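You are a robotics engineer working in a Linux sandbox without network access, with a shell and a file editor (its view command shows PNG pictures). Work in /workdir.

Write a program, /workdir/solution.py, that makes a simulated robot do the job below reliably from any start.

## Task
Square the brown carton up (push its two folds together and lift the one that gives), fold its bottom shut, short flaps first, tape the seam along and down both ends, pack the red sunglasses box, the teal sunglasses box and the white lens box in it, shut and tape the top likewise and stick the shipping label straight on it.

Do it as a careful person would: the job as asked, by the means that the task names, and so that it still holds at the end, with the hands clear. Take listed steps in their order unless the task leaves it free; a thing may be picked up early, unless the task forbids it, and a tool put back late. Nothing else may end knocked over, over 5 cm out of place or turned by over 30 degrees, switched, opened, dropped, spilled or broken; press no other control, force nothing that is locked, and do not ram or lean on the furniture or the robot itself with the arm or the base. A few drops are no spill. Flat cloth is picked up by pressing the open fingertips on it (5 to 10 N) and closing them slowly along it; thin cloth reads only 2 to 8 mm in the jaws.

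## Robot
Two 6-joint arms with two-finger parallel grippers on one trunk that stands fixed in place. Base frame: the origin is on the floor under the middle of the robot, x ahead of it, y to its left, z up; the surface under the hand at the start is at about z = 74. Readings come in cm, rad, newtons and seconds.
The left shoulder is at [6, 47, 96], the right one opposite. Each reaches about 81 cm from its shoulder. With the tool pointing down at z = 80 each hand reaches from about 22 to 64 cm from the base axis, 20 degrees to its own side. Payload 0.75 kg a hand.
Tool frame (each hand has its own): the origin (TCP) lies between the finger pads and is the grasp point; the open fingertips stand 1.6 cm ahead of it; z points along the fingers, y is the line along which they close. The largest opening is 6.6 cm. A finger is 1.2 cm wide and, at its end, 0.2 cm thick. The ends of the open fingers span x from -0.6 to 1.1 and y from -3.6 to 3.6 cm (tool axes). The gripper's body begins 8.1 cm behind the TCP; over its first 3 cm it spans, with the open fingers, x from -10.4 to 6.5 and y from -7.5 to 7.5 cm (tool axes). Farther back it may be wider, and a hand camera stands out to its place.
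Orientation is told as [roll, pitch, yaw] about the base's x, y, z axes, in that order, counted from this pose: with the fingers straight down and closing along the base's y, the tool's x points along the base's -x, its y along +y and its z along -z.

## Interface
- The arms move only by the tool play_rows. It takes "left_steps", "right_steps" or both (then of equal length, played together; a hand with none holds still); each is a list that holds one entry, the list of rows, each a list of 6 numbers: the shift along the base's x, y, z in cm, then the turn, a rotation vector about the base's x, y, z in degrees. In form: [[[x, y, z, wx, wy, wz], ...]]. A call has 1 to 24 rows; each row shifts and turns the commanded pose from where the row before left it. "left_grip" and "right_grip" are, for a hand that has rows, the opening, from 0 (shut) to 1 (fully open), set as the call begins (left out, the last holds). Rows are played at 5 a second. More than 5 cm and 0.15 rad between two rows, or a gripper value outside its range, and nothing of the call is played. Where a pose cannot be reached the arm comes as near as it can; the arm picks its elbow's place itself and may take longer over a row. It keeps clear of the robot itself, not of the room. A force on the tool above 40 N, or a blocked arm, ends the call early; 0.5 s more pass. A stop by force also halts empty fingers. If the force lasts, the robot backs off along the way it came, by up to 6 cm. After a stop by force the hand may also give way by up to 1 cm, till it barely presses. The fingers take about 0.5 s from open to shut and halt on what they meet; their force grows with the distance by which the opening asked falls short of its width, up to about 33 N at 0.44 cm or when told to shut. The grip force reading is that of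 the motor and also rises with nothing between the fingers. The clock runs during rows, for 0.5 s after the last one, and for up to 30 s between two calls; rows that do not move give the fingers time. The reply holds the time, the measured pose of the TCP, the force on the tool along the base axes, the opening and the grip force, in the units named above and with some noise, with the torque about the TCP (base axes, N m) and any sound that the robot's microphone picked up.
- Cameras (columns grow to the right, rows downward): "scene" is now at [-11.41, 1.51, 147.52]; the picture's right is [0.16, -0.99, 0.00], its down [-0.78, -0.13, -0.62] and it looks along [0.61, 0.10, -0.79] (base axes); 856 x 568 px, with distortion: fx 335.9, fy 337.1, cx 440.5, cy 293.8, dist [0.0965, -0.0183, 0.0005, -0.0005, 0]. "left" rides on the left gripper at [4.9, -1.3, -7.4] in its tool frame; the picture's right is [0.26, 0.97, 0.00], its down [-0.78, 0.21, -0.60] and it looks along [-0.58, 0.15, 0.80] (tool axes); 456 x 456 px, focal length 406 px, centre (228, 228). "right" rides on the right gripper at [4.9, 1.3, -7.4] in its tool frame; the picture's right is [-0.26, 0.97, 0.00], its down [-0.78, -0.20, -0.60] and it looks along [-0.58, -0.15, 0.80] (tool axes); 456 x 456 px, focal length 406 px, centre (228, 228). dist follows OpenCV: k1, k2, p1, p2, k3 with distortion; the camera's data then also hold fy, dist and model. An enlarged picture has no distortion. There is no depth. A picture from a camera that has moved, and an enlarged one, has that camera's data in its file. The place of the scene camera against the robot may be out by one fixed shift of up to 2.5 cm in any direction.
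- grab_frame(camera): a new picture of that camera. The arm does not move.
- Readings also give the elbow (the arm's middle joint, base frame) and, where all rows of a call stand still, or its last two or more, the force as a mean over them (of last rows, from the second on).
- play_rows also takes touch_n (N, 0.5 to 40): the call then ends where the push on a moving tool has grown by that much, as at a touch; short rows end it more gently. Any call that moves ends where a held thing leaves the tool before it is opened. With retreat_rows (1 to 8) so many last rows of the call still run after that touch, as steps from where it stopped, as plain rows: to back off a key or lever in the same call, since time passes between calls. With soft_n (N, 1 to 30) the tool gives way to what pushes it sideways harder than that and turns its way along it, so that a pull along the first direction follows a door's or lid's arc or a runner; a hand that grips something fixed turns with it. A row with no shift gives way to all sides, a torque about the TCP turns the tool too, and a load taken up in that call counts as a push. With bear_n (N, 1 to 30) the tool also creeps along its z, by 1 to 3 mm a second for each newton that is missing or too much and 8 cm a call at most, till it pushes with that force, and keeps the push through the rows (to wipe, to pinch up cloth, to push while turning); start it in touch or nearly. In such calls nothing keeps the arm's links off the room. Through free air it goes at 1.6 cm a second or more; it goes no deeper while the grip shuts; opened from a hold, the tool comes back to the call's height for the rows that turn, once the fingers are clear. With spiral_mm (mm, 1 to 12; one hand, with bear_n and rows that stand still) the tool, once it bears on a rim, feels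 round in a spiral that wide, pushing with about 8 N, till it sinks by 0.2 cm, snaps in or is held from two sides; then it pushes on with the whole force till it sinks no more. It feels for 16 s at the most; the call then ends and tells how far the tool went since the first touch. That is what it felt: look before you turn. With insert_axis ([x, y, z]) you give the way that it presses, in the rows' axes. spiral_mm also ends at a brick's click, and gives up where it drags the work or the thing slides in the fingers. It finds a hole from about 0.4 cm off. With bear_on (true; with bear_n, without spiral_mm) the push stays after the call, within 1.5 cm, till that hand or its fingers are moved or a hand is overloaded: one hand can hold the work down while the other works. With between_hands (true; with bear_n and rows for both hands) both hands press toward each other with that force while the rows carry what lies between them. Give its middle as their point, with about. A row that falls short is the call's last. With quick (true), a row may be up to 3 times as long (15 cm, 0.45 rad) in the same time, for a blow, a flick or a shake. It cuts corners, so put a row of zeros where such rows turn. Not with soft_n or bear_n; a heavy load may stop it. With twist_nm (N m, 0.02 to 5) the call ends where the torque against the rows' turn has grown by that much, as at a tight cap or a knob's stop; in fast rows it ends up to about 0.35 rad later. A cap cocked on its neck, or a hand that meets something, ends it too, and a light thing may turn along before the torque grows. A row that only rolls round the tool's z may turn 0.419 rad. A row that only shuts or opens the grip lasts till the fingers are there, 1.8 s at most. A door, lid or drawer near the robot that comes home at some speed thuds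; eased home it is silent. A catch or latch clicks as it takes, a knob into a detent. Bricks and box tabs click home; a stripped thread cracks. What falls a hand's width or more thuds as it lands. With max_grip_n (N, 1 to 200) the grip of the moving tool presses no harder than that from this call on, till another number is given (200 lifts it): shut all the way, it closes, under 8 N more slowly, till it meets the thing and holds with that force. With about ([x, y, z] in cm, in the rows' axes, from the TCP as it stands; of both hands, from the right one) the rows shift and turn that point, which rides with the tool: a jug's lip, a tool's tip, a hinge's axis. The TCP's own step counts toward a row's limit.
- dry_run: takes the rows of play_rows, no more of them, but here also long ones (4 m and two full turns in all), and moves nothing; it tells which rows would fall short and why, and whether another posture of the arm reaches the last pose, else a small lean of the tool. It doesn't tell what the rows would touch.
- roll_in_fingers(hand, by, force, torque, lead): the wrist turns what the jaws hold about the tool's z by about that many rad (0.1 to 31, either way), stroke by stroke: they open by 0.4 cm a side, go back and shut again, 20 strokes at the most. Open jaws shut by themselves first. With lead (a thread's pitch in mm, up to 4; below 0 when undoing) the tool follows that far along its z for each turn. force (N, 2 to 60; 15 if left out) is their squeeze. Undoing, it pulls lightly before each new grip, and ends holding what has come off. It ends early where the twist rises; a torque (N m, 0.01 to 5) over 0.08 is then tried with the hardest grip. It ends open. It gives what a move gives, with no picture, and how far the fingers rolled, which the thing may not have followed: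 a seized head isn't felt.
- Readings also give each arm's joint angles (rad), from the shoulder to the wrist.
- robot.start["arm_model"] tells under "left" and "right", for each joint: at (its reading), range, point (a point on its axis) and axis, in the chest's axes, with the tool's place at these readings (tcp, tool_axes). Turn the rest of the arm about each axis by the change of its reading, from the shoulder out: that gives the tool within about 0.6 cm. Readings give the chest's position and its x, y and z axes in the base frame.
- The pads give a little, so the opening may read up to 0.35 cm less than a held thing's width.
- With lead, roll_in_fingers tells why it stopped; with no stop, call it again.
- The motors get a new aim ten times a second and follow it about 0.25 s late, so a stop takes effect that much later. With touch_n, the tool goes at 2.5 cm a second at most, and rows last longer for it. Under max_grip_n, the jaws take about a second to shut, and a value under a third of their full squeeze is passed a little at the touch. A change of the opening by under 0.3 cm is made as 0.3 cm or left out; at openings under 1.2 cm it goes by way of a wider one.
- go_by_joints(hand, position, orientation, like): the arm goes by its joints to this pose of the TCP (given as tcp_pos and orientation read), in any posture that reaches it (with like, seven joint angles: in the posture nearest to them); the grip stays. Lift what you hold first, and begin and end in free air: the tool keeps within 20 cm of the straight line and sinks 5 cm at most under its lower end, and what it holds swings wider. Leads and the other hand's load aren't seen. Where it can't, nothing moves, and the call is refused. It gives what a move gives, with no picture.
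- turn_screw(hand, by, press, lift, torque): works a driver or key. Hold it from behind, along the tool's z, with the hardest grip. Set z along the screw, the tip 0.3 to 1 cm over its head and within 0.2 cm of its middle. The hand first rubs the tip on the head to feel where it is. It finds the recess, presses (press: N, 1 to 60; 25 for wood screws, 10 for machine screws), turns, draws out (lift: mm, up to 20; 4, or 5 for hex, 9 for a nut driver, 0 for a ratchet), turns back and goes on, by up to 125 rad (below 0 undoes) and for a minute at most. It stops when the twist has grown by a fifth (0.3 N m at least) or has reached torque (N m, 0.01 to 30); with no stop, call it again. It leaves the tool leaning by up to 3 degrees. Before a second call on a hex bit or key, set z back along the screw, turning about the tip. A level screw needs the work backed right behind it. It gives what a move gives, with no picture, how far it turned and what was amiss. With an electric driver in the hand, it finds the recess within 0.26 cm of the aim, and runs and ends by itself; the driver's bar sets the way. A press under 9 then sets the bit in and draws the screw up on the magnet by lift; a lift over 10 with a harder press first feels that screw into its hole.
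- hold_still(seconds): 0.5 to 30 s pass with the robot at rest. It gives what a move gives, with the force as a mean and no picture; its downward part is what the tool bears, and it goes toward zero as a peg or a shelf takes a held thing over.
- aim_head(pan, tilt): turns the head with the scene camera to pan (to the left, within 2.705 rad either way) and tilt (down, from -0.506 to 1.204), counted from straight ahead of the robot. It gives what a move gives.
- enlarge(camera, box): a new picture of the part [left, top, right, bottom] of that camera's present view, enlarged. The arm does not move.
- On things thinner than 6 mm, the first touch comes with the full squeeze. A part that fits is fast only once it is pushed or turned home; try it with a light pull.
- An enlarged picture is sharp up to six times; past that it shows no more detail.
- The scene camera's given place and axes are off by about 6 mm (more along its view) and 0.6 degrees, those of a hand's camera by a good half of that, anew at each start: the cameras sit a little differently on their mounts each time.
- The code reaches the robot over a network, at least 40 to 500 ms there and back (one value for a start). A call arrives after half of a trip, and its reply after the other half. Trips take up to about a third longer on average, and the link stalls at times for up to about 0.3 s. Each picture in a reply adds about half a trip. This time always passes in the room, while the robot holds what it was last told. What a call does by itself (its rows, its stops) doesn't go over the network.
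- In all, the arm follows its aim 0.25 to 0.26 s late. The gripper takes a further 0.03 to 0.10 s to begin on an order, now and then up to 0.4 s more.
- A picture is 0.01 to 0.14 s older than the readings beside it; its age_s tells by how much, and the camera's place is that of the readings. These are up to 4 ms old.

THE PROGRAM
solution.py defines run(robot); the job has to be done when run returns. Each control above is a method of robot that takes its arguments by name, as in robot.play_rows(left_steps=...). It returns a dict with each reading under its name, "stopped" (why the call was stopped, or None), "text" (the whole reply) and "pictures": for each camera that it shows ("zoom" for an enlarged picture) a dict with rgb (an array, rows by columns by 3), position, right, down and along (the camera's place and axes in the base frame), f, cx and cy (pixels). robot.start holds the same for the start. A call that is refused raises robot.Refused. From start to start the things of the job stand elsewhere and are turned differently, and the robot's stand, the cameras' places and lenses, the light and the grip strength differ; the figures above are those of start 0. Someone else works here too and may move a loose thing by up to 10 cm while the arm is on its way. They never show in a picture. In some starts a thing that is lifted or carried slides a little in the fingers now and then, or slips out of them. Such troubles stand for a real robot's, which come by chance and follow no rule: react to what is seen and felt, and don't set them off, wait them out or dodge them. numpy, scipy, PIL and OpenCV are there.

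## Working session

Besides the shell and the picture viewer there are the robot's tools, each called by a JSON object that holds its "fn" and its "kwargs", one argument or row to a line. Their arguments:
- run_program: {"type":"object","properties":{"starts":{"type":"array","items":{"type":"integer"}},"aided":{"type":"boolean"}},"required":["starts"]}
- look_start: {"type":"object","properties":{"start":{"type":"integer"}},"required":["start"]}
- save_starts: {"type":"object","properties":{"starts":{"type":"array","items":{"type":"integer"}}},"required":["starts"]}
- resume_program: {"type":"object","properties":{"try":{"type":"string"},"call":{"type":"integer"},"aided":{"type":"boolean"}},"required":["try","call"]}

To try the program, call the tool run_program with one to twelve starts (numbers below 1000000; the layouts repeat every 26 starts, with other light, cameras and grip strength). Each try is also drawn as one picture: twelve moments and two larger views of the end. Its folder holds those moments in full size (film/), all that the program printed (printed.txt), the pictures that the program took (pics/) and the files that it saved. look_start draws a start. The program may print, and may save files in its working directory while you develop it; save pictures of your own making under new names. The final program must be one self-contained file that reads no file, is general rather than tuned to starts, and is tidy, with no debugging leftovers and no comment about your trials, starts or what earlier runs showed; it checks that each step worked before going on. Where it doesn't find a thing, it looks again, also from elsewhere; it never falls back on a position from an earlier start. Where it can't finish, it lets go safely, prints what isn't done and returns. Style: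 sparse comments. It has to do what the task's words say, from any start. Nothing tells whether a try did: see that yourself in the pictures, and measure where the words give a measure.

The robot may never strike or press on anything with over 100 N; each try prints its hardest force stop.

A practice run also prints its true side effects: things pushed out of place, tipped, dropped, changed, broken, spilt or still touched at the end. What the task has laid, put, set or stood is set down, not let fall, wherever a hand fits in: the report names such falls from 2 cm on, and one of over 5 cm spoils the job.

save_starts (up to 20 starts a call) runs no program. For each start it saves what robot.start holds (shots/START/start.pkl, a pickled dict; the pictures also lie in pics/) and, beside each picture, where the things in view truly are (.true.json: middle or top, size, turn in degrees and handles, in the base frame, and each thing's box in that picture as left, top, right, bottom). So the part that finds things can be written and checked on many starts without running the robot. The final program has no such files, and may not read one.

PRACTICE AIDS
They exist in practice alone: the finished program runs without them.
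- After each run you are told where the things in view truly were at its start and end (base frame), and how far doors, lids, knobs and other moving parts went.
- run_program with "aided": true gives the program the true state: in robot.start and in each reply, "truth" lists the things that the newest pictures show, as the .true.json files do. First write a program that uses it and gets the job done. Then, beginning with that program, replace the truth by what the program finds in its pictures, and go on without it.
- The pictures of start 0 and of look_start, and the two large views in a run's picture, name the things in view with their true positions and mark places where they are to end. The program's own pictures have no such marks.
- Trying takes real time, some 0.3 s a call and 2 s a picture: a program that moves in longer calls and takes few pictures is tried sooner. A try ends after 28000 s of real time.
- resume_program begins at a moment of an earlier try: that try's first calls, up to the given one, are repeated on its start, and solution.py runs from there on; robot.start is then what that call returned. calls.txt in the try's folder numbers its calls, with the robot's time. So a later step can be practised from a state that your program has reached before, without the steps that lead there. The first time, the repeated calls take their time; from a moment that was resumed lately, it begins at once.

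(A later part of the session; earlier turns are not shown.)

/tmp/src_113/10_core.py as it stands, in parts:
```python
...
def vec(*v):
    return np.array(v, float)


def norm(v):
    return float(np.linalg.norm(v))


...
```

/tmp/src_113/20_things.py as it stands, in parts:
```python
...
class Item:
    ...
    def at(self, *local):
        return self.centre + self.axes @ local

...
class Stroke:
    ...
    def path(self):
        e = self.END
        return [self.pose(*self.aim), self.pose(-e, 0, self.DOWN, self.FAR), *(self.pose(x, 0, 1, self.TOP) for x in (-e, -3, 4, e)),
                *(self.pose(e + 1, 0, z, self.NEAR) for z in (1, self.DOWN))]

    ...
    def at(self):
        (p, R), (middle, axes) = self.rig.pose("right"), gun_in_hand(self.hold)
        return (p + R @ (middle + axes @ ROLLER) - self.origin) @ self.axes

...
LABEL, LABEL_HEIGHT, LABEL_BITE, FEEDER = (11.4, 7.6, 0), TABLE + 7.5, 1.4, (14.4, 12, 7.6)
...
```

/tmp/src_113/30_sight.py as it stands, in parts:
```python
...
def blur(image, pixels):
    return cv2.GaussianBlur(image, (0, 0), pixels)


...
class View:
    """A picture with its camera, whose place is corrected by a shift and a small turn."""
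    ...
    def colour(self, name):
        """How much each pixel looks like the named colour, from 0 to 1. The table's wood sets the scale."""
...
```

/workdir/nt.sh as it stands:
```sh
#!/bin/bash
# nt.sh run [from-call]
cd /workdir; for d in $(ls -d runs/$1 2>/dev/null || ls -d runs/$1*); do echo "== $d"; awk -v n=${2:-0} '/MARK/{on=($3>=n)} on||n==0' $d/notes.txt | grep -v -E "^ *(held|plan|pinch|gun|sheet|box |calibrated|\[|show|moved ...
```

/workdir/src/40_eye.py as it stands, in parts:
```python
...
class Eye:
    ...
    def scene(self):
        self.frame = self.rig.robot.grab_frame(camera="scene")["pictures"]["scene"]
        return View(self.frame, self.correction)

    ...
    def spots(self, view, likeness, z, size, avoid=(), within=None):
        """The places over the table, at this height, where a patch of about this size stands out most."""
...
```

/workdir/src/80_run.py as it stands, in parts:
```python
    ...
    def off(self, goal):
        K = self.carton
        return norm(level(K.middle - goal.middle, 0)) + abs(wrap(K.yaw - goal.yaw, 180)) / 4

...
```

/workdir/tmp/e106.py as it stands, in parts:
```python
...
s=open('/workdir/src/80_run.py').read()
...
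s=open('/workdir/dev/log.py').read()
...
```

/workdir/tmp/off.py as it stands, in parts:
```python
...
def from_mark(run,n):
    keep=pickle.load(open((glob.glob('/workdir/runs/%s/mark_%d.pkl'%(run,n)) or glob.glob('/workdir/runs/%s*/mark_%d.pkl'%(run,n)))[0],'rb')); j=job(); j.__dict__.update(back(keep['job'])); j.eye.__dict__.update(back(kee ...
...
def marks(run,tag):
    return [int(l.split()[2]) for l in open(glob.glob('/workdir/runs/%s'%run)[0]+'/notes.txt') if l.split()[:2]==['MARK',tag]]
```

```bash
cd /workdir && cp -r src /tmp/src_114 && cat src/30_sight.py | sed -n 1,120p && grep -n "def find_label" -B3 -A32 src/50_job.py && cat tmp/off.py && cat tmp/pp.py
```

```text
# ---------------------------------------------------------------- finding shapes in pictures

def ramp(x, low, high):
    return np.clip((x - low) / (high - low), 0, 1)


def blur(image, pixels):
    return cv2.GaussianBlur(image, (0, 0), pixels)


def percentile(values, mask, share):
    return np.percentile(values[mask] if mask.any() else values, share)


class View:
    """A picture with its camera, whose place is corrected by a shift and a small turn."""

    def __init__(self, picture, correction=np.zeros(6), scale=1.0):
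        self.rgb = cv2.resize(picture["rgb"], None, fx=scale, fy=scale, interpolation=cv2.INTER_AREA).astype(np.float32)
        self.origin = vec(*picture["position"]) + correction[:3]
        self.axes = spin(correction[3:]) @ np.column_stack([picture[k] for k in ("right", "down", "along")])
        self.f = scale * vec(picture["f"], picture.get("fy", picture["f"]))
        self.centre = scale * (vec(picture["cx"], picture["cy"]) + 0.5) - 0.5
        self.bulge = picture.get("dist", (0, 0))[:2]
        self.size, self.whole = vec(*self.rgb.shape[1::-1]), "dist" in picture

    def stretch(self, xy):
        q = np.minimum((xy ** 2).sum(-1, keepdims=True), 3)
        return 1 + q * (self.bulge[0] + q * self.bulge[1])

    def project(self, points):
        d = (points - self.origin) @ self.axes
        xy = d[..., :2] / np.maximum(d[..., 2:], 1)
        return (xy * self.stretch(xy) if self.bulge[0] else xy) * self.f + self.centre

    def on_plane(self, pixels, z):
        xy = bent = (np.asarray(pixels, float) - self.centre) / self.f
        for _ in range(6):
            xy = bent / self.stretch(xy)
        way = np.concatenate([xy, np.ones_like(xy[..., :1])], -1) @ self.axes.T
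        return self.origin + way * (z - self.origin[2]) / np.minimum(way[..., 2:], -1e-3)

    def pixels_per_cm(self, p):
        return self.f[0] / max(1.0, (p - self.origin) @ self.axes[:, 2])

    def index(self, points):
        """Rows and columns of points, and whether they are in the picture."""
        uv = np.rint(self.project(points))
        near = np.clip(uv, 0, self.size - 1).astype(np.int32)
        return near[..., 1], near[..., 0], (near == uv).all(-1)

    def at(self, image, points):
        rows, columns, inside = self.index(points)
        return image[rows, columns] * inside

    def cover(self, balls):
        mask = np.zeros(self.rgb.shape[:2], np.uint8)
        for *p, r in balls:
            if (p - self.origin) @ self.axes[:, 2] > 8:
                cv2.circle(mask, tuple(int(c) for c in self.project(vec(*p))), int((r + 0.7) * self.pixels_per_cm(vec(*p))), 1, -1)
        return mask > 0

    def colour(self, name):
        """How much each pixel looks like the named colour, from 0 to 1. The table's wood sets the scale."""
        r, g, b = np.log(blur(self.rgb, 0.7) + 4).transpose(2, 0, 1)
        x, y = r - g, g - b
        wooden = ramp(x, -0.05, 0.03) * ramp(x, 0.55, 0.45) * ramp(y, 0.12, 0.2) * ramp(y, 0.75, 0.6)
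        light = g - percentile(g, wooden > 0.9, 80)
        table = (wooden > 0.9) & (r < np.log(252)) & (light > -0.4)
        if name == "brown":
            hue = blur(x / np.maximum(x + y, 0.1), 1.5)
            card = wooden * np.maximum(ramp(hue - percentile(hue, table, 25), 0.005, 0.04), ramp(light, -0.3, -0.9))
            return np.maximum(card, 0.7 * self.colour("orange"))
        if name == "white":
            return ramp(x + y - percentile(x + y, table, 60), -0.33, -0.42) * ramp(x, -0.25, -0.12) * ramp(light, -0.3, -0.05)
        if name == "pale":
            return ramp((x + y) / max(0.2, percentile(x + y, table, 60)), 0.55, 0.35) * ramp(light, -0.1, 0.1)
        if name == "reddish":
            return ramp(x - np.maximum(y, 0), 0, 0.2) * ramp(x, 0.4, 0.6)
        return {"red": ramp(x - np.maximum(y, 0), 0.25, 0.45), "teal": ramp(x, -0.1, -0.3) * ramp(y, -0.3, -0.2),
                "orange": ramp(y, 0.62, 0.85) * ramp(x - y, 0.1, -0.1),
                "black": ramp(light, -0.5, -0.9) * ramp(np.abs(x) + np.abs(y), 0.75, 0.55)}[name]

    def edges(self, length):
        """For twelve directions, how sharp an edge of this length runs through each pixel."""
        log = np.log(self.rgb + 12)
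        layers = blur(np.dstack([log.mean(2), 0.7 * (log[..., 0] - log[..., 2])]), 0.9)
        gx, gy = (cv2.Sobel(layers, cv2.CV_32F, k, 1 - k, scale=1 / 8) for k in (1, 0))
        n = int(length / 2) + 1
        v, u = np.mgrid[-n:n + 1, -n:n + 1]
        steep = []
        for t in range(0, 180, 15):
            line = np.exp(-((u * cos(t) + v * sin(t)) / (0.7 * n)) ** 2 - ((v * cos(t) - u * sin(t)) / 0.7) ** 2)
            across = (gy * cos(t) - gx * sin(t)).astype(np.float32)
            steep.append(np.abs(cv2.filter2D(across, -1, line / line.sum())).max(2))
        most = np.max(steep, 0) + 1e-6
        return [ramp(g - blur(g, 4), 0.002, 0.016) * ramp(g / most, 0.55, 0.85) for g in steep]


def headings(deg):
    return np.stack([cos(deg), sin(deg), 0 * deg], -1)


def carton_panels(q, height, based, sealed):
    """The carton as rectangles (middle and two half sides) for rows q of x, y, yaw, corner and four flap angles.

    It lies on a long wall if height is None. A rectangle's four edges and its colour get weights; shared edges count once."""
    a, corner, K = headings(q[:, 2]), q[:, 3:4], Carton
    up = headings(q[:, 2] - 90) if height is None else np.tile(EZ, (len(q), 1))
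    b = cos(corner) * a + sin(corner) * np.cross(up, a)
    middle = np.c_[q[:, :2], np.full(len(q), height or TABLE + K.BOARD)] + (height is None) * K.WIDE * b
    panels, weights = [], []
    for i, (kind, k) in enumerate(FLAPS):
        short = kind == "short"
        u = k * np.cross(up, b) if short else -k * np.cross(up, a)
        wall, half = middle + k * (K.LONG * a if short else K.WIDE * b) - 0.2 * u, (K.WIDE * b if short else K.LONG * a)
        high, t = K.WALL - short * K.BOARD, q[:, 4 + i:5 + i]
        d = sin(t) * u + cos(t) * up
128-            raise Trouble("the tape gun isn't to be seen")
129-        self.items["gun"] = gun
130-
131:    def find_label(self):
132-        self.label = self.find("left", "the label", self.eye.label_on_feeder)
133-        self.items["feeder"] = Item(self.label.at(1.4, 0, 0), self.label.yaw, FEEDER)
134-
135-    def find_boxes(self, names=tuple(BOXES)):
136-        K, missing = self.carton, set(names)
137-        avoid = [self.items[name].block(1.5) for name in ("gun", "feeder")] + [block(K.middle, K.axes, (24, 17, 11))] * (not K.lies)
138-
139-        def finder(view):
140-            found = self.eye.boxes(view, sorted(missing), avoid, K)
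141-            self.items.update(found)
142-            missing.difference_update(found)
143-            return not missing
144-
145-        self.find("left", "a box", finder, (self.items[name].centre for name in BOXES if name in missing and name in self.items))
146-
147-    # ------------------------------------------------------------ the boxes
148-
149-    def reach_down(self, side, pose, height):
150-        """Lowers the open hand onto a thing; if it meets something on the way it goes back up."""
151-        rig = self.rig
152-        rig.move({side: shifted(pose, height * EZ)}, speed=6)
153-        rig.settle(side, pose[0] + height * EZ)
154-        rig.touch(side, (pose[0][2] + 0.5 - rig.pose(side)[0][2]) * EZ, 9)
155-        note("reach", rig.pose(side)[0] - pose[0])
156-        return rig.pose(side)[0][2] < pose[0][2] + 1.1
157-
158-    def take(self, name, side, grasp):
159-        """Takes a box and lifts it. If a finger lands on its top, the hand tries a little to either side."""
160-        rig, item = self.rig, self.items[name]
161-        self.enter(side, [item.held(grasp, lift) for lift in (7, 0)], OPEN)
162-        for dodge in (0, 0.6, -0.6, 1.2, -1.2):
163-            pose = shifted(item.held(grasp), dodge * level(item.held(grasp)[1][:, 1], 0))
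import sys, glob, pickle, json, time, types
exec("".join(open(f).read() for f in sorted(glob.glob('/workdir/src/[1-8]*.py'))))
np.set_printoptions(suppress=True,precision=1,linewidth=200,legacy="1.25")
sys.path.insert(0,'/workdir/tmp'); from fake import Fake
N=[]
def note(*a): N.append(a)
def mark(*a): pass
class Planned(Exception): pass
Eye.show=lambda *a,**k:None
def job(near=22,edge=40,k=1):
    j=Job(Fake(types.SimpleNamespace(**globals()),k)); j.near,j.edge=near,edge; j.leaflet=(edge-60,66)
    def stop(*a,**k): raise Planned()
    j.approach=stop; return j
def room(f,*a):
    N.clear()
    try: f(*a)
    except Planned: pass
    except NoWay: return N[-1][1] if N and N[-1][0]=='pair' else -9
    return N[-1][1] if N[-1][0]=='pair' else N[-1][2]
def back(o):
    if isinstance(o, tuple) and len(o) == 3 and isinstance(o[0], str) and o[0] == "obj":
        x = object.__new__(globals()[o[1]]); x.__dict__.update(o[2]); return x
    return {k: back(v) for k, v in o.items()} if isinstance(o, dict) else type(o)(map(back, o)) if type(o) in (tuple, list) else o
def from_mark(run,n):
    keep=pickle.load(open((glob.glob('/workdir/runs/%s/mark_%d.pkl'%(run,n)) or glob.glob('/workdir/runs/%s*/mark_%d.pkl'%(run,n)))[0],'rb')); j=job(); j.__dict__.update(back(keep['job'])); j.eye.__dict__.update(back(keep['eye'])); j.leaflet=keep['job'].get('leaflet',(j.edge-60,66)); return j
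def put(j,side,q):
    f=j.rig.robot; f.put(side,*reached(side,vec(*q)),vec(*q)); j.rig.state=f.st; j.rig.order[side]=j.rig.reading(side)
def shot(run,call,j,scale=0.5):
    import os,re
    d=sorted(glob.glob('/workdir/runs/%s'%run) or glob.glob('/workdir/runs/%s*'%run))[-1]
    z=sorted(glob.glob(d+'/pics/*zoom.png'),key=lambda f:int(os.path.basename(f).split('_')[0]))
    calls=[int(l.split()[0]) for l in open(d+'/log.txt') if re.match(r'\d+ enlar',l)]
    m=dict(zip(calls[::-1],z[::-1])); f=m[min(c for c in m if c>=call)]
    p=json.load(open(f[:-4]+'.json')); p['rgb']=cv2.imread(f)[:,:,::-1].copy(); return View(p,j.eye.correction,scale)
def draw(view,panels,col=(0,255,0)):
    im=view.rgb.astype(np.uint8).copy()
    for m,u,v in panels: cv2.polylines(im,[view.project(np.array([m+u+v,m+u-v,m-u-v,m-u+v])).round().astype(np.int32)],True,col,1)
    return im
def handshot(run,call,j,hand='left'):
    import os,re
    d=sorted(glob.glob('/workdir/runs/%s'%run) or glob.glob('/workdir/runs/%s*'%run))[-1]
    z=sorted(glob.glob(d+'/pics/*%s.png'%hand),key=lambda f:int(os.path.basename(f).split('_')[0]))
    calls=[int(l.split()[0]) for l in open(d+'/log.txt') if re.match(r"\d+ grab_ \{'camera': '%s"%hand,l)]
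    m=dict(zip(calls[::-1],z[::-1])); f=m[min(c for c in m if c>=call)]
    p=json.load(open(f[:-4]+'.json')); p['rgb']=cv2.imread(f)[:,:,::-1].copy(); return p
def marks(run,tag):
    return [int(l.split()[2]) for l in open(glob.glob('/workdir/runs/%s'%run)[0]+'/notes.txt') if l.split()[:2]==['MARK',tag]]
"""pp.py cols width run:call ... (crop factor in env C)"""
import sys,glob,os,re,cv2,numpy as np
cols,W=int(sys.argv[1]),int(sys.argv[2]); C=float(os.environ.get('C',1)); ims=[]
for a in sys.argv[3:]:
    run,call=a.split(':'); run=run if '_' in run else run[:3]+'_start'+run[4:]
    d=sorted(glob.glob('/workdir/runs/%s'%run))[-1]
    hand=call[0] in 'lr' and {'l':'left','r':'right'}[call[0]]; call=int(call.lstrip('lr'))
    z=sorted(glob.glob(d+'/pics/*%s.png'%(hand or 'zoom')),key=lambda f:int(os.path.basename(f).split('_')[0]))
    calls=[int(l.split()[0]) for l in open(d+'/log.txt') if re.match(r"\d+ grab_ \{'camera': '%s"%hand if hand else r'\d+ enlar',l)]
    m=dict(zip(calls[::-1],z[::-1])); c=min((c for c in m if c>=call),default=max(m)); im=cv2.imread(m[c]); h,w=im.shape[:2]
    im=im[int(h*(1-C)/2):int(h*(1+C)/2),int(w*(1-C)/2):int(w*(1+C)/2)]; H=W*2//3; s=min(W/im.shape[1],H/im.shape[0]); im=cv2.resize(im,None,fx=s,fy=s,interpolation=cv2.INTER_AREA)
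    o=np.zeros((H,W,3),np.uint8); o[:im.shape[0],:im.shape[1]]=im[:H,:W]; cv2.putText(o,'%s:%d'%(run[2:3]+run[9:],c),(3,14),0,0.5,(0,255,255)); ims.append(o)
ims+=[0*ims[0]]*(-len(ims)%cols); cv2.imwrite('/workdir/tmp/m.png',np.vstack([np.hstack(ims[i:i+cols]) for i in range(0,len(ims),cols)]))
```

```bash
cd /workdir && W=150 ./nt.sh 114_start103 | head -60; ls runs/114_start103/pics | head -80
```

```text
== runs/114_start103
@77 LOOK 81 lies [41.6 -9.5 -71.4 2 0 0 0 0] | truth None None {}
 TROUBLE 93 the label isn't to be seen
@97 LOOK 100 lies [42 -10.2 -71.5 2 0 0 0 0] | truth None None {}
 TROUBLE 113 the label isn't to be seen
@117 LOOK 120 lies [41.3 -9.6 -72.7 4.8 0 0 0 0] | truth None None {}
 TROUBLE 133 the label isn't to be seen
@137 LOOK 140 lies [42 -10.1 -71.3 2 0 0 0 0] | truth None None {}
 TROUBLE 152 the label isn't to be seen
@156 LOOK 159 lies [41.5 -9.8 -71.1 4.4 0 0 0 0] | truth None None {}
 TROUBLE 171 the label isn't to be seen
@175 LOOK 178 lies [41.9 -10.1 -71.6 2 0 0 0 0] | truth None None {}
 TROUBLE 190 the label isn't to be seen
@194 LOOK 197 lies [41.9 -10.2 -71.5 2 0 0 0 0] | truth None None {}
 TROUBLE 210 the label isn't to be seen
000_left.json
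000_left.png
000_right.json
000_right.png
000_scene.json
000_scene.png
005_scene.json
005_scene.png
006_scene.json
006_scene.png
010_zoom.json
010_zoom.png
014_zoom.json
014_zoom.png
016_zoom.json
016_zoom.png
020_zoom.json
020_zoom.png
024_zoom.json
024_zoom.png
027_zoom.json
027_zoom.png
029_zoom.json
029_zoom.png
031_zoom.json
031_zoom.png
035_zoom.json
035_zoom.png
040_zoom.json
040_zoom.png
042_zoom.json
042_zoom.png
045_zoom.json
045_zoom.png
047_zoom.json
047_zoom.png
051_zoom.json
051_zoom.png
058_zoom.json
058_zoom.png
061_zoom.json
061_zoom.png
063_zoom.json
063_zoom.png
065_zoom.json
065_zoom.png
068_zoom.json
068_zoom.png
070_zoom.json
070_zoom.png
074_zoom.json
074_zoom.png
078_zoom.json
078_zoom.png
080_zoom.json
080_zoom.png
082_zoom.json
082_zoom.png
085_zoom.json
085_zoom.png
087_zoom.json
087_zoom.png
091_zoom.json
091_zoom.png
093_zoom.json
093_zoom.png
095_scene.json
095_scene.png
096_scene.json
096_scene.png
099_zoom.json
099_zoom.png
100_zoom.json
100_zoom.png
101_scene.json
101_scene.png
102_zoom.json
102_zoom.png
103_scene.json
103_scene.png
```

```bash
cd /workdir && sed -n 1,134p src/50_job.py; grep -n "" runs/114_start103/notes.txt | sed -n 1,50p | cut -c1-170; sed -n 78,100p runs/114_start103/log.txt | cut -c1-130; ls runs/114_start103/pics/*.png | sed -n 36,60p
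```

```text
# ---------------------------------------------------------------- the job

REST = {"left": (vec(27, 52, 108), DOWN), "right": (vec(27, -52, 108), DOWN)}


def slope(R, way):
    """How far the shut fingers' face toward way overhangs (above 0) or slopes back, for each cm of height."""
    edges = np.array([(x, y, -1) for x in (0.16, -0.4) for y in (-0.45, 0.45)]) @ R.T
    return (edges @ way / np.maximum(edges[:, 2], 0.05)).max()


def leading(R, way):
    """The height of the shut fingertips' foremost corner over their lowest."""
    corners = np.array(list(product((-0.55, 0.55), (-0.125, 0.125), [0]))) @ R.T
    return corners[np.argmax(corners @ way), 2] - corners[:, 2].min()


def footprint(carton):
    return block(level(carton.middle, TABLE), carton.axes, (28.5, 21.5, 20))


def arc(pose_at, start, end, step=12.0):
    return [pose_at(t) for t in np.linspace(start, end, int(abs(end - start) / step) + 2)[1:]]


class Job:
    def __init__(self, robot):
        self.rig = Rig(robot)
        self.eye = Eye(self.rig)
        self.near, self.edge, self.leaflet = 17.0, 40.0, (-20.0, 90.0)
        self.carton, self.label, self.label_hold, self.taped = None, None, None, 0
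        self.flat_place, self.packing_place, self.gun_place = None, None, None
        self.items, self.parked, self.lowered, self.packed, self.source = {}, set(), set(), set(), {}
        self.done, self.undone, self.cramped, self.seen, self.bare = [], [], False, [], np.zeros(2)

    # ------------------------------------------------------------ moving about

    def around(self, *without):
        """All that the arms have to keep clear of: the stand, the leaflet, the wall with its shelf, and the things."""
        found = [*STAND, block((self.near + 58.5, self.leaflet[0], TABLE + 8), turn(EY, 20), (21, self.leaflet[1], 34))]
        found += [block((self.near + x + 20, 0, z), np.eye(3), (40, 300, h)) for x, z, h in ((62, 100, 120), (39, 150, 34))]
        for name, item in self.items.items():
            if name not in without:
                found += item.blocks()
        return found + ([] if "carton" in without or self.carton is None else self.carton.blocks())

    def plan(self, side, options, blocks, gap=0.0, others=None):
        best = choose(side, options, blocks, gap, others)
        if best is None or best[0] < 0:
            raise NoPlan("the %s arm finds no way to work there" % side)
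        note("plan", side, round(best[0], 2))
        return best[1] if len(best) == 2 else best[1:]

    def station(self, height):
        """Where the carton stands to be shut and taped."""
        return Carton(vec(max(PLACE[0], self.near + 11), PLACE[1], height), heading(SEAM))

    def packing_places(self):
        """Where the left hand reaches into the carton, the best first."""
        for far, ahead, yaw in ((55.5, 0, -60), (57.5, 0, -45), (57.5, 0, -80), (55.5, 4, -60), (57.5, 4, -45), (59.5, 0, -45), (59.5, 0, -60), (59.5, 4, -45)):
            x = max(33, self.near + 11) + ahead
            yield Carton(vec(x, 47 - np.sqrt(far ** 2 - (x - 6) ** 2), ON_BOTTOM), heading(yaw))

    def enter(self, side, path, gap=None):
        self.rig.travel(side, path, self.around(), gap)

    def approach(self, paths, gap):
        """Brings the hands to the start of their paths, and makes sure that the carton is still where it was."""
        for side, path in paths.items():
            self.enter(side, path, gap)
        if self.eye.carton_moved(self.carton):
            raise Trouble("the carton has been moved")

    def expect(self, kind, angle):
        self.carton.flaps.update({flap: max(t, angle) for flap, t in self.carton.flaps.items() if flap[0] == kind})

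    def pinch(self, poses):
        """Shuts the fingers on flaps while the hands go to these poses."""
        rig = self.rig
        rig.move(poses, speed=4, gaps=dict.fromkeys(poses, 0), max_grip_n=200)
        rig.move(poses)
        note("pinch", [rig.gap(side) for side in poses])
        self.eye.show("pinched")
        if min(rig.gap(side) for side in poses) < 0.1:
            raise Trouble("the fingers have missed a flap")

    def rest(self, *sides):
        for side in sides or SIDES:
            self.enter(side, [REST[side]])

    def peek(self, side, target, toward=EZ, far=32):
        """The view of a hand's camera onto a point, from about this direction."""
        k = 1 if side == "left" else -1
        lens, sight = vec(4.9, -1.3 * k, -7.4), tool(vec(-0.58, 0.15 * k, 0.8), EY)
        options = []
        for (yaw, tilt), roll in product([(0, 0), *product(range(0, 360, 60), (0.2, 0.5))], range(0, 360, 45)):
            R = tool(-toward - tilt * heading(yaw), heading(roll))
            options.append((3 * tilt, [(target - far * R[:, 2] - R @ sight.T @ lens, R @ sight.T)]))
        self.enter(side, self.plan(side, options, self.around(), OPEN), OPEN)
        return self.eye.hand(side)

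    def views(self, side, last):
        """The scene camera's view, and then others from a hand: where things were last seen, and over its half of the table."""
        yield self.eye.scene()
        for p in [*last] + [vec(self.near + x, self.edge - y, TABLE) for x, y in product((14, 34), (14, 36) if side == "left" else (92, 70))]:
            with suppress(NoWay):
                yield self.peek(side, p, far=40)

    def find(self, side, what, finder, last=()):
        for view in self.views(side, last):
            found = finder(view)
            if found:
                return found
        raise Trouble("%s isn't to be seen" % what)

    def find_gun(self):
        """Adds views until they show clearly how the gun lies."""
        matches, last, gun = [], [], None
        for view in self.views("right", last):
            score, seen = self.eye.gun(view, self.carton, matches, last)
            last[:] = [seen.centre] if seen else last
            gun = seen if score > GUN_SURE / 4 else gun
            if score * max(1, 0.8 * len(matches)) > GUN_SURE:
                break
        if gun is None:
            raise Trouble("the tape gun isn't to be seen")
        self.items["gun"] = gun

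    def find_label(self):
        self.label = self.find("left", "the label", self.eye.label_on_feeder)
        self.items["feeder"] = Item(self.label.at(1.4, 0, 0), self.label.yaw, FEEDER)

1:   MARK calibrate 0 t=0
2:   calibrated [-1.62 -0.09  1.01  0.31  0.13  0.04 -0.56  0.15  0.25  0.76  0.3   0.17  0.28  0.16 -0.07 -1.    0.87 -0.04] 25 0.06 [ 0.16 -0.11]
3:   MARK prepare 77 t=152
4:   carton 0.81
5:   wide [(101, 0.96), (99, 0.86)]
6:   LOOK 81 lies [ 41.6  -9.5 -71.4   2.    0.    0.    0.    0. ] | truth None None {}
7:   gun [ 47.11 -47.72  76.9 ] 9.0 0 0 [(94, 0.58), (30, 0.18), (14, 0.15), (15, 0.12), (45, 0.38)]
8:   plan left 2.0
9:   plan left 2.0
10:   plan left 2.0
11:   plan left 2.0
12:   TROUBLE 93 the label isn't to be seen
13:   MARK prepare 97 t=175
14:   carton 0.89
15:   LOOK 100 lies [ 42.  -10.2 -71.5   2.    0.    0.    0.    0. ] | truth None None {}
16:   gun [ 47.11 -47.72  76.9 ] 9.0 0 0 [(94, 0.58), (29, 0.18), (14, 0.15), (15, 0.12), (45, 0.38)]
17:   sheet [ 15.66 -69.55   9.27] 1.0490601369546164 0.3211445332737565
18:   plan left 2.0
19:   plan left 2.0
20:   plan left 2.0
21:   plan left 2.0
22:   TROUBLE 113 the label isn't to be seen
23:   MARK prepare 117 t=197
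24:   carton 0.93
25:   LOOK 120 lies [ 41.3  -9.6 -72.7   4.8   0.    0.    0.    0. ] | truth None None {}
26:   gun [ 47.11 -47.72  76.9 ] 9.0 0 0 [(94, 0.58), (29, 0.18), (14, 0.15), (15, 0.12), (45, 0.38)]
27:   sheet [ 14.49 -64.18   7.35] 4.706097224629013 0.6770934915750573
28:   plan left 2.0
29:   plan left 2.0
30:   plan left 2.0
31:   plan left 2.0
32:   TROUBLE 133 the label isn't to be seen
33:   MARK prepare 137 t=218
34:   carton 0.82
35:   LOOK 140 lies [ 42.  -10.1 -71.3   2.    0.    0.    0.    0. ] | truth None None {}
36:   gun [ 47.11 -47.72  76.9 ] 9.0 0 0 [(94, 0.58), (29, 0.18), (15, 0.16), (15, 0.12), (45, 0.38)]
37:   plan left 2.0
38:   plan left 2.0
39:   plan left 2.0
40:   plan left 2.0
41:   TROUBLE 152 the label isn't to be seen
42:   MARK prepare 156 t=238
43:   carton 0.96
44:   LOOK 159 lies [ 41.5  -9.8 -71.1   4.4   0.    0.    0.    0. ] | truth None None {}
45:   gun [ 47.11 -47.72  76.9 ] 9.0 0 0 [(94, 0.58), (29, 0.18), (15, 0.16), (15, 0.12), (45, 0.38)]
46:   plan left 2.0
47:   plan left 2.0
48:   plan left 2.0
49:   plan left 2.0
50:   TROUBLE 171 the label isn't to be seen
77 grab_ {'camera': 'scene'} 
MARK prepare
78 play_  L d[ 0.2 -0.   0.2] tip[ 27.2  52.1 107. ] F[ 0. -1. -0.] g0.0 
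79 play_  R d[0.3 0.2 0. ] tip[ 27.3 -51.6 106.5] F[ 2. -1. -0.] g0.0 
80 enlar {'camera': 'scene'} 
81 enlar {'camera': 'scene'} 
82 grab_ {'camera': 'scene'} 
83 enlar {'camera': 'scene'} 
84 grab_ {'camera': 'scene'} 
85 play_ {'left_grip': 1.0} L d[ 0.  0. -0.] tip[ 27.2  52.  107. ] F[-0. -0.  1.] g6.6 
86 play_  L d[ 10.7 -20.7  -2.8] tip[ 37.3  30.8 104.4] F[-3.  1. -2.] g6.6 
87 grab_ {'camera': 'left'} 
88 play_  L d[  0.1 -22.    0.1] tip[ 37.5   8.9 104.4] F[-1.  1. -0.] g6.6 
89 grab_ {'camera': 'left'} 
90 play_  L d[20.2 22.2  0. ] tip[ 58.   30.6 104.3] F[-5.  1. -2.] g6.6 
91 grab_ {'camera': 'left'} 
92 play_  L d[ -2.9 -16.7  -0.5] tip[ 56.   13.9 102.1] F[ 5. -1.  1.] g6.6 
93 grab_ {'camera': 'left'} 
94 play_ {'left_grip': 1.0} L d[ 0.  0. -0.] tip[ 56.   13.9 102.1] F[ 5. -1.  0.] g6.6 
95 play_ {'right_grip': 0.45} R d[ 0. -0. -0.] tip[ 27.4 -51.6 106.8] F[ 1.  0. -1.] g3.0 
96 play_  L d[-28.   37.3   3.2] tip[ 27.7  52.  107.1] F[3. 0. 0.] g6.6 
97 play_  R d[-0.  0.  0.] tip[ 27.4 -51.7 106.9] F[1. 0. 1.] g3.0 
MARK prepare
runs/114_start103/pics/099_zoom.png
runs/114_start103/pics/100_zoom.png
runs/114_start103/pics/101_scene.png
runs/114_start103/pics/102_zoom.png
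runs/114_start103/pics/103_scene.png
runs/114_start103/pics/106_left.png
runs/114_start103/pics/108_left.png
runs/114_start103/pics/111_left.png
runs/114_start103/pics/113_left.png
runs/114_start103/pics/121_zoom.png
runs/114_start103/pics/122_scene.png
runs/114_start103/pics/123_zoom.png
runs/114_start103/pics/124_scene.png
runs/114_start103/pics/125_zoom.png
runs/114_start103/pics/127_left.png
runs/114_start103/pics/129_left.png
runs/114_start103/pics/131_left.png
runs/114_start103/pics/135_left.png
runs/114_start103/pics/142_zoom.png
runs/114_start103/pics/143_scene.png
runs/114_start103/pics/144_zoom.png
runs/114_start103/pics/145_scene.png
runs/114_start103/pics/146_zoom.png
runs/114_start103/pics/148_left.png
runs/114_start103/pics/150_left.png
```

```bash
cd /workdir && python3 - <<'E'
import cv2,numpy as np,glob
d='runs/114_start103/pics/'
a=cv2.imread(d+'103_scene.png'); b=cv2.resize(cv2.imread(d+'111_left.png'),(568,568))
f=sorted(glob.glob('runs/114_start101/pics/*scene.png'),key=lambda f:int(f.split('/')[-1].split('_')[0]))[-1]
g=sorted(glob.glob('runs/114_start101/pics/*left.png'),key=lambda f:int(f.split('/')[-1].split('_')[0]))[-2]
print(f,g)
c=cv2.imread(f); e=cv2.resize(cv2.imread(g),(568,568))
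cv2.imwrite('tmp/m.png',np.vstack([np.hstack([a,b]),np.hstack([c,e])]))
E
grep -n "sheet\|MARK stick\|TROUBLE" runs/114_start101/notes.txt | head -30
```

```text
runs/114_start101/pics/1290_scene.png runs/114_start101/pics/1296_left.png
7:   sheet [ 69.18  13.95 -30.32] 37.94322692918975 0.9210071140317929
21:   sheet [ 68.94  13.95 -31.66] 37.995549490339826 0.9178447624372954
35:   sheet [ 68.97  13.97 -31.3 ] 38.40492239928277 0.9307244015998178
48:   sheet [ 68.94  13.95 -31.66] 37.999005588174995 0.9179466841587214
61:   sheet [ 68.97  13.94 -30.57] 37.96516560963933 0.9202917440927197
71:   sheet [ 68.97  13.97 -31.3 ] 38.40020422588635 0.9305851489990812
391:   MARK stick 1124 t=2152
398:   TROUBLE 1140 the label isn't to be seen
399:   MARK stick 1144 t=2174
406:   TROUBLE 1159 the label isn't to be seen
407:   MARK stick 1163 t=2194
414:   TROUBLE 1178 the label isn't to be seen
415:   MARK stick 1182 t=2213
422:   TROUBLE 1197 the label isn't to be seen
423:   MARK stick 1201 t=2233
430:   TROUBLE 1216 the label isn't to be seen
431:   MARK stick 1220 t=2253
438:   TROUBLE 1235 the label isn't to be seen
```

View /workdir/tmp/m.png

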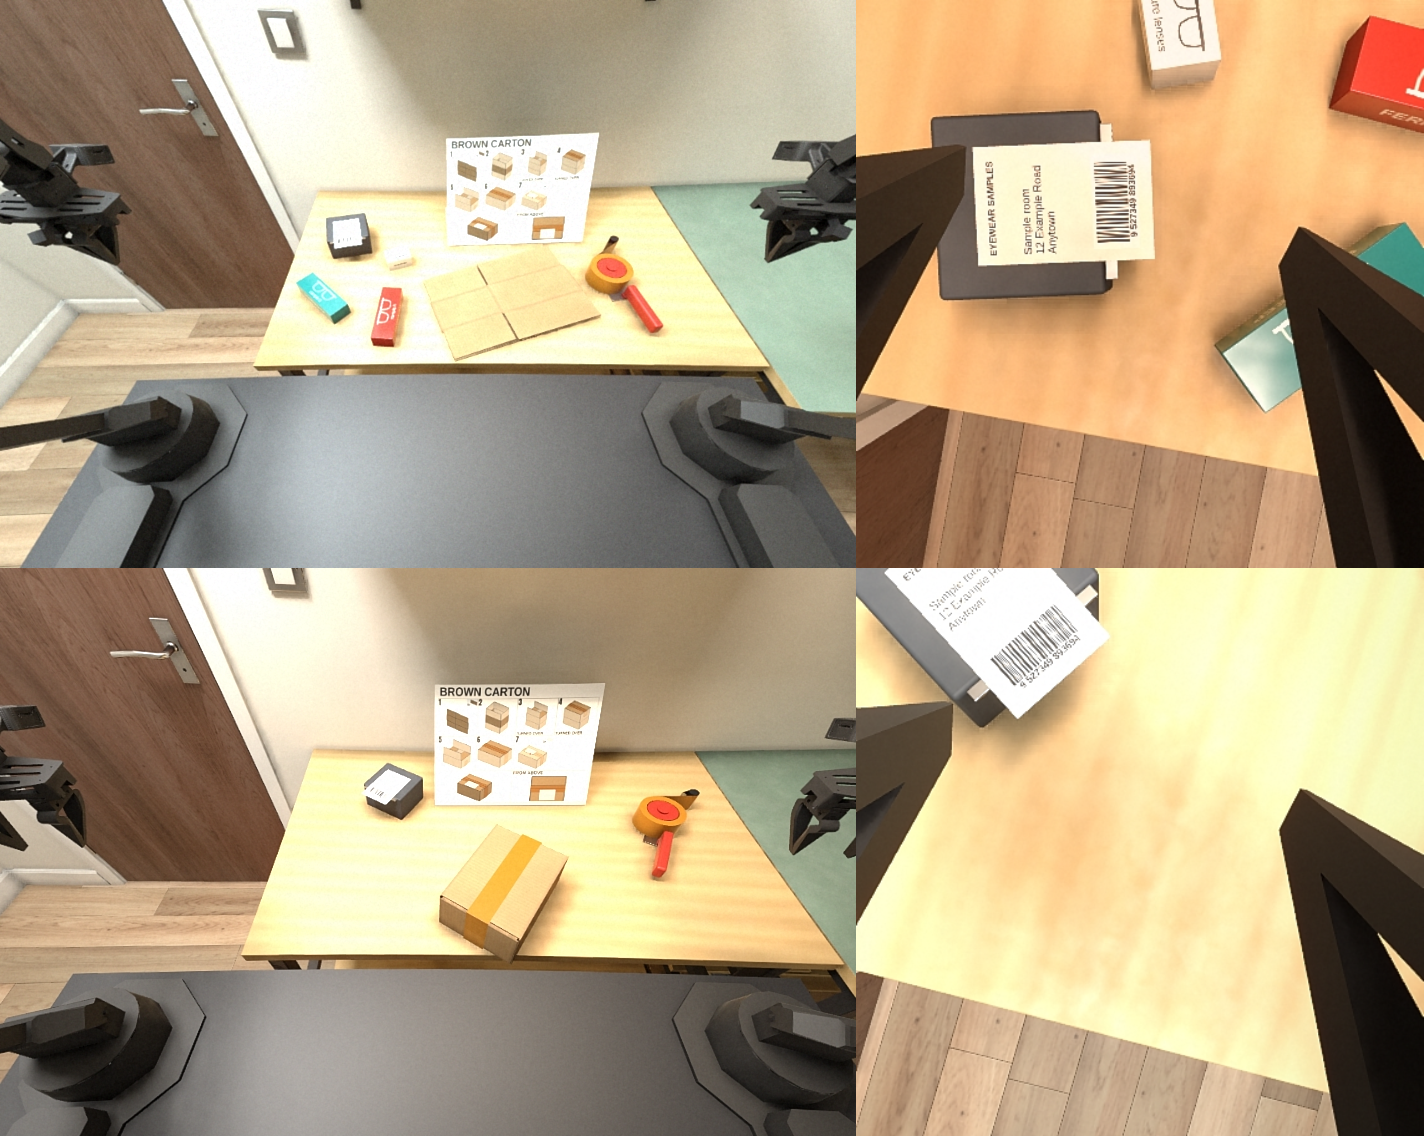

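```bash
cd /workdir && ls shots 2>/dev/null | tr '\n' ' '; cat > tmp/t17.py <<'E'
exec(open('/workdir/tmp/off.py').read())
import os,re
def pics(run,cam):
    d='/workdir/runs/'+run
    z=sorted(glob.glob(d+'/pics/*%s.png'%cam),key=lambda f:int(os.path.basename(f).split('_')[0]))
    calls=[int(l.split()[0]) for l in open(d+'/log.txt') if re.match(r"\d+ grab_ \{'camera': '%s"%cam,l)]
    return dict(zip(calls[::-1],z[::-1]))
def load(f):
    p=json.load(open(f[:-4]+'.json')); p['rgb']=cv2.imread(f)[:,:,::-1].copy(); return p
if __name__=='__main__':
  for run in sorted(os.path.basename(d) for d in glob.glob('/workdir/runs/11[34]_*')):
    m=pics(run,'scene')
    for tag in ('prepare','stick'):
        ms=marks(run,tag)
        if not ms: continue
        j=from_mark(run,ms[0]); 
        lab=from_mark(run,marks(run,'prepare')[-1]).label
        c=lab.centre if lab else vec(64.2,28.1,81.5)
        view=View(load(m[min(k for k in m if k>ms[0])]),j.eye.correction)
        dark, front = blur(view.colour("black"), 1), np.array([(-3.5, y, -z) for y in (-2, 0, 2) for z in (4, 5, 6)])
        sp=j.eye.spots(view,view.colour('white'),LABEL_HEIGHT,8)
        print(run,tag,c[:2],round(j.near),[(p[:2].tolist(),round(float(view.at(dark,p+front).mean()),2),'*' if norm(p-c)<4 else '') for p in sp])
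E
python3 tmp/t17.py | cut -c1-250
```

```text
0 1 10 11 12 2 3 4 5 6 7 8 9 113_start84 prepare [55.4 26.8] 18 [([56.5, 26.5], 0.52, '*'), ([66.0, -10.5], 0.0, ''), ([66.0, 6.5], 0.0, ''), ([52.5, 9.0], 0.0, ''), ([66.0, -27.0], 0.0, '')]
113_start84 stick [55.4 26.8] 18 [([56.5, 27.0], 0.51, '*'), ([66.0, -10.0], 0.0, ''), ([66.0, 6.5], 0.0, '')]
113_start85 prepare [61.  25.4] 26 [([61.5, 25.5], 0.98, '*'), ([70.5, -19.0], 0.0, ''), ([73.5, -37.0], 0.0, ''), ([69.5, -2.0], 0.0, ''), ([54.5, 9.5], 0.0, ''), ([71.5, 49.0], 0.58, '')]
113_start85 stick [61.  25.4] 26 [([61.0, 25.5], 0.97, '*'), ([73.5, -19.0], 0.0, ''), ([73.5, -37.0], 0.0, ''), ([69.0, -2.0], 0.0, ''), ([70.5, 49.0], 0.65, '')]
113_start86 prepare [62.  13.6] 24 [([71.25, -35.75], 0.0, ''), ([62.25, 13.75], 0.51, '*'), ([71.25, -18.25], 0.0, ''), ([71.25, 34.25], 0.0, ''), ([61.25, 34.25], 0.42, ''), ([71.25, -53.75], 0.0, ''), ([47.25, 1.75], 0.0, '')]
113_start87 prepare [58.9 19. ] 19 [([66.25, -15.25], 0.0, ''), ([58.75, 19.25], 0.91, '*'), ([66.25, -32.75], 0.0, ''), ([64.25, 1.25], 0.0, ''), ([49.25, 3.25], 0.0, '')]
113_start87 stick [58.9 19. ] 19 [([66.25, -15.25], 0.0, ''), ([59.25, 19.25], 0.92, '*'), ([66.25, -32.75], 0.0, ''), ([64.75, 1.25], 0.0, '')]
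113_start88 prepare [63.8 14.2] 27 [([65.25, 14.0], 0.93, '*'), ([74.75, -10.5], 0.0, ''), ([74.75, -26.0], 0.0, ''), ([58.25, 2.0], 0.0, '')]
113_start88 stick [63.8 14.2] 27 [([64.75, 14.0], 0.87, '*'), ([74.75, -10.5], 0.0, '')]
113_start89 prepare [62.  13.2] 27 [([74.25, -24.75], 0.0, ''), ([62.75, 13.25], 0.89, '*'), ([72.75, -7.25], 0.0, ''), ([74.25, -41.75], 0.0, ''), ([51.25, 2.25], 0.0, ''), ([43.25, -89.25], 0.0, ''), ([39.25, -82.25], 0.0, '')]
113_start89 stick [62.  13.2] 27 [([74.25, -24.25], 0.0, ''), ([62.25, 13.25], 0.84, '*'), ([71.25, -7.25], 0.0, ''), ([74.25, -41.75], 0.0, ''), ([42.25, -83.75], 0.0, '')]
113_start90 prepare [62.2 12.7] 25 [([72.25, -18.0], 0.0, ''), ([62.75, 13.0], 0.99, '*'), ([72.25, -35.5], 0.0, ''), ([68.25, -1.5], 0.0, ''), ([42.75, 10.0], 0.0, ''), ([72.25, 34.0], 0.0, ''), ([60.25, 34.0], 0.43, '')]
113_start91 prepare [56.6  7.2] 20 [([57.0, 7.25], 0.71, '*'), ([68.0, -26.75], 0.0, ''), ([68.0, -44.75], 0.0, ''), ([65.0, -9.25], 0.0, ''), ([30.5, 5.75], 0.0, ''), ([68.0, 32.75], 0.0, ''), ([58.0, 33.75], 0.22, '')]
113_start91 stick [56.6  7.2] 20 [([56.5, 7.25], 0.62, '*'), ([67.5, -26.25], 0.0, ''), ([68.0, -44.75], 0.0, ''), ([65.5, -9.25], 0.0, '')]
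113_start92 prepare [69.5 21.3] 29 [([69.75, 21.5], 0.91, '*'), ([70.25, -10.5], 0.0, ''), ([70.75, 5.5], 0.0, ''), ([35.25, 24.5], 0.0, '')]
113_start92 stick [69.5 21.3] 29 [([71.25, 21.5], 0.83, '*'), ([71.25, -10.0], 0.0, ''), ([68.75, 5.5], 0.0, '')]
113_start93 prepare [54.9 28.5] 19 [([55.25, 29.0], 0.79, '*'), ([66.25, -9.0], 0.0, ''), ([66.25, 7.5], 0.0, ''), ([66.25, 53.5], 0.08, ''), ([42.25, 18.5], 0.0, '')]
113_start93 stick [54.9 28.5] 19 [([55.25, 28.5], 0.65, '*'), ([66.25, -9.0], 0.0, ''), ([66.25, 7.0], 0.0, ''), ([66.25, 53.5], 0.14, '')]
113_start94 prepare [55.9  4.2] 21 [([68.75, -32.75], 0.0, ''), ([56.25, 4.25], 0.86, '*'), ([66.75, -15.75], 0.0, ''), ([68.75, -50.25], 0.0, ''), ([38.25, -98.25], 0.0, ''), ([47.25, -91.75], 0.0, ''), ([56.75, -7.75], 0.0, ''), ([68.75, 29.25], 0.
113_start95 prepare [52.1 27.7] 24 [([52.75, 27.75], 0.82, '*'), ([70.25, -3.75], 0.0, ''), ([71.75, -21.25], 0.0, ''), ([68.25, 13.25], 0.0, ''), ([67.75, 49.25], 0.16, ''), ([54.25, 8.25], 0.0, '')]
113_start95 stick [52.1 27.7] 24 [([71.75, -3.25], 0.0, ''), ([52.25, 27.75], 0.72, '*'), ([68.75, 13.25], 0.0, ''), ([71.75, -20.25], 0.0, '')]
114_start100 prepare [57.  18.7] 20 [([57.5, 18.75], 0.87, '*'), ([67.5, -32.75], 0.0, ''), ([63.5, -15.75], 0.0, ''), ([67.5, -49.75], 0.0, ''), ([51.0, -0.75], 0.0, ''), ([58.5, -79.75], 0.0, '')]
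114_start100 stick [57.  18.7] 20 [([67.5, -15.75], 0.0, ''), ([58.5, 19.25], 0.75, '*'), ([67.5, -31.75], 0.0, '')]
114_start101 prepare [69.  13.9] 26 [([73.0, 13.25], 0.32, ''), ([73.0, -18.75], 0.0, ''), ([73.0, -36.25], 0.0, ''), ([73.0, -1.75], 0.0, ''), ([53.0, 12.25], 0.0, '')]
114_start101 stick [69.  13.9] 26 [([73.0, 13.25], 0.21, ''), ([73.0, -18.75], 0.0, ''), ([73.0, -36.25], 0.0, ''), ([73.0, -1.75], 0.0, '')]
114_start102 prepare [56.  13.3] 20 [([56.5, 13.25], 0.97, '*'), ([62.5, 38.25], 0.36, ''), ([54.0, -7.25], 0.0, ''), ([68.0, -24.25], 0.0, ''), ([68.0, -7.25], 0.0, '')]
114_start102 stick [56.  13.3] 20 [([56.0, 13.25], 0.94, '*'), ([68.0, -23.75], 0.0, ''), ([68.0, -7.25], 0.0, '')]
114_start103 prepare [64.2 28.1] 24 [([15.75, -72.0], 1.0, '')]
114_start104 prepare [62.3 30.7] 25 [([62.75, 30.75], 0.94, '*'), ([72.25, -16.75], 0.0, ''), ([69.25, -0.25], 0.0, ''), ([72.25, -34.25], 0.0, ''), ([38.25, -68.25], 0.0, ''), ([47.25, 17.75], 0.0, ''), ([28.75, -68.25], 0.0, ''), ([56.75, -67.75], 
114_start105 prepare [57.9 22.4] 24 [([58.5, 22.75], 0.93, '*'), ([72.0, -27.25], 0.0, ''), ([72.0, -10.25], 0.0, ''), ([55.5, 5.25], 0.0, '')]
114_start105 stick [57.9 22.4] 24 [([59.0, 22.25], 0.85, '*'), ([72.0, -10.25], 0.0, ''), ([72.0, -26.25], 0.0, '')]
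114_start106 prepare [65.2 10.8] 26 [([65.5, 10.75], 0.31, '*'), ([71.5, -14.25], 0.0, ''), ([74.0, -31.25], 0.0, ''), ([47.5, -0.75], 0.0, ''), ([65.5, 39.75], 0.05, '')]
114_start106 stick [65.2 10.8] 26 [([65.0, 10.75], 0.25, '*'), ([74.0, -14.25], 0.0, ''), ([74.0, -30.75], 0.0, '')]
114_start107 prepare [50.2 18.1] 21 [([50.75, 18.25], 0.87, '*'), ([68.25, -23.25], 0.0, ''), ([61.25, -6.25], 0.0, ''), ([68.25, -40.25], 0.0, '')]
114_start107 stick [50.2 18.1] 21 [([50.25, 18.25], 0.83, '*'), ([68.25, -23.25], 0.0, ''), ([65.25, -6.25], 0.0, ''), ([68.25, -40.25], 0.0, '')]
114_start96 prepare [57.8 34.8] 24 [([58.0, 35.0], 0.97, '*'), ([71.5, 13.5], 0.0, ''), ([71.5, -3.5], 0.0, ''), ([55.5, 14.5], 0.0, ''), ([38.5, -74.0], 0.0, ''), ([28.5, -68.0], 0.01, ''), ([53.5, -67.5], 0.0, '')]
114_start96 stick [57.8 34.8] 24 [([58.0, 35.0], 0.98, '*'), ([71.5, 13.5], 0.0, ''), ([71.5, -3.5], 0.0, '')]
114_start97 prepare [49.7 27.2] 24 [([50.5, 27.75], 0.89, '*'), ([72.0, -26.75], 0.0, ''), ([62.0, -8.75], 0.0, ''), ([72.0, 6.75], 0.01, ''), ([67.0, 44.25], 0.67, ''), ([50.5, 7.75], 0.0, '')]
114_start97 stick [49.7 27.2] 24 [([50.0, 27.75], 0.89, '*'), ([72.0, -26.25], 0.0, ''), ([62.5, -8.75], 0.0, ''), ([72.0, 7.25], 0.01, ''), ([66.5, 44.25], 0.67, '')]
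114_start98 prepare [59.8 25.3] 25 [([60.25, 25.75], 0.96, '*'), ([69.75, -6.25], 0.0, ''), ([72.75, -24.25], 0.0, ''), ([72.25, 10.25], 0.0, ''), ([30.75, 25.75], 0.0, '')]
114_start98 stick [59.8 25.3] 25 [([59.75, 25.25], 0.92, '*'), ([69.25, -6.25], 0.0, ''), ([72.75, -24.25], 0.0, ''), ([72.25, 10.25], 0.0, '')]
114_start99 prepare [62.4 13.4] 30 [([63.25, 13.5], 0.99, '*'), ([77.75, -1.5], 0.1, ''), ([77.75, -11.0], 0.06, ''), ([77.75, -34.5], 0.0, ''), ([72.75, -16.5], 0.0, ''), ([51.25, 2.5], 0.0, '')]
114_start99 stick [62.4 13.4] 30 [([62.75, 13.5], 0.97, '*'), ([77.75, -1.5], 0.13, ''), ([77.75, -10.5], 0.08, ''), ([77.75, -34.5], 0.0, '')]
```

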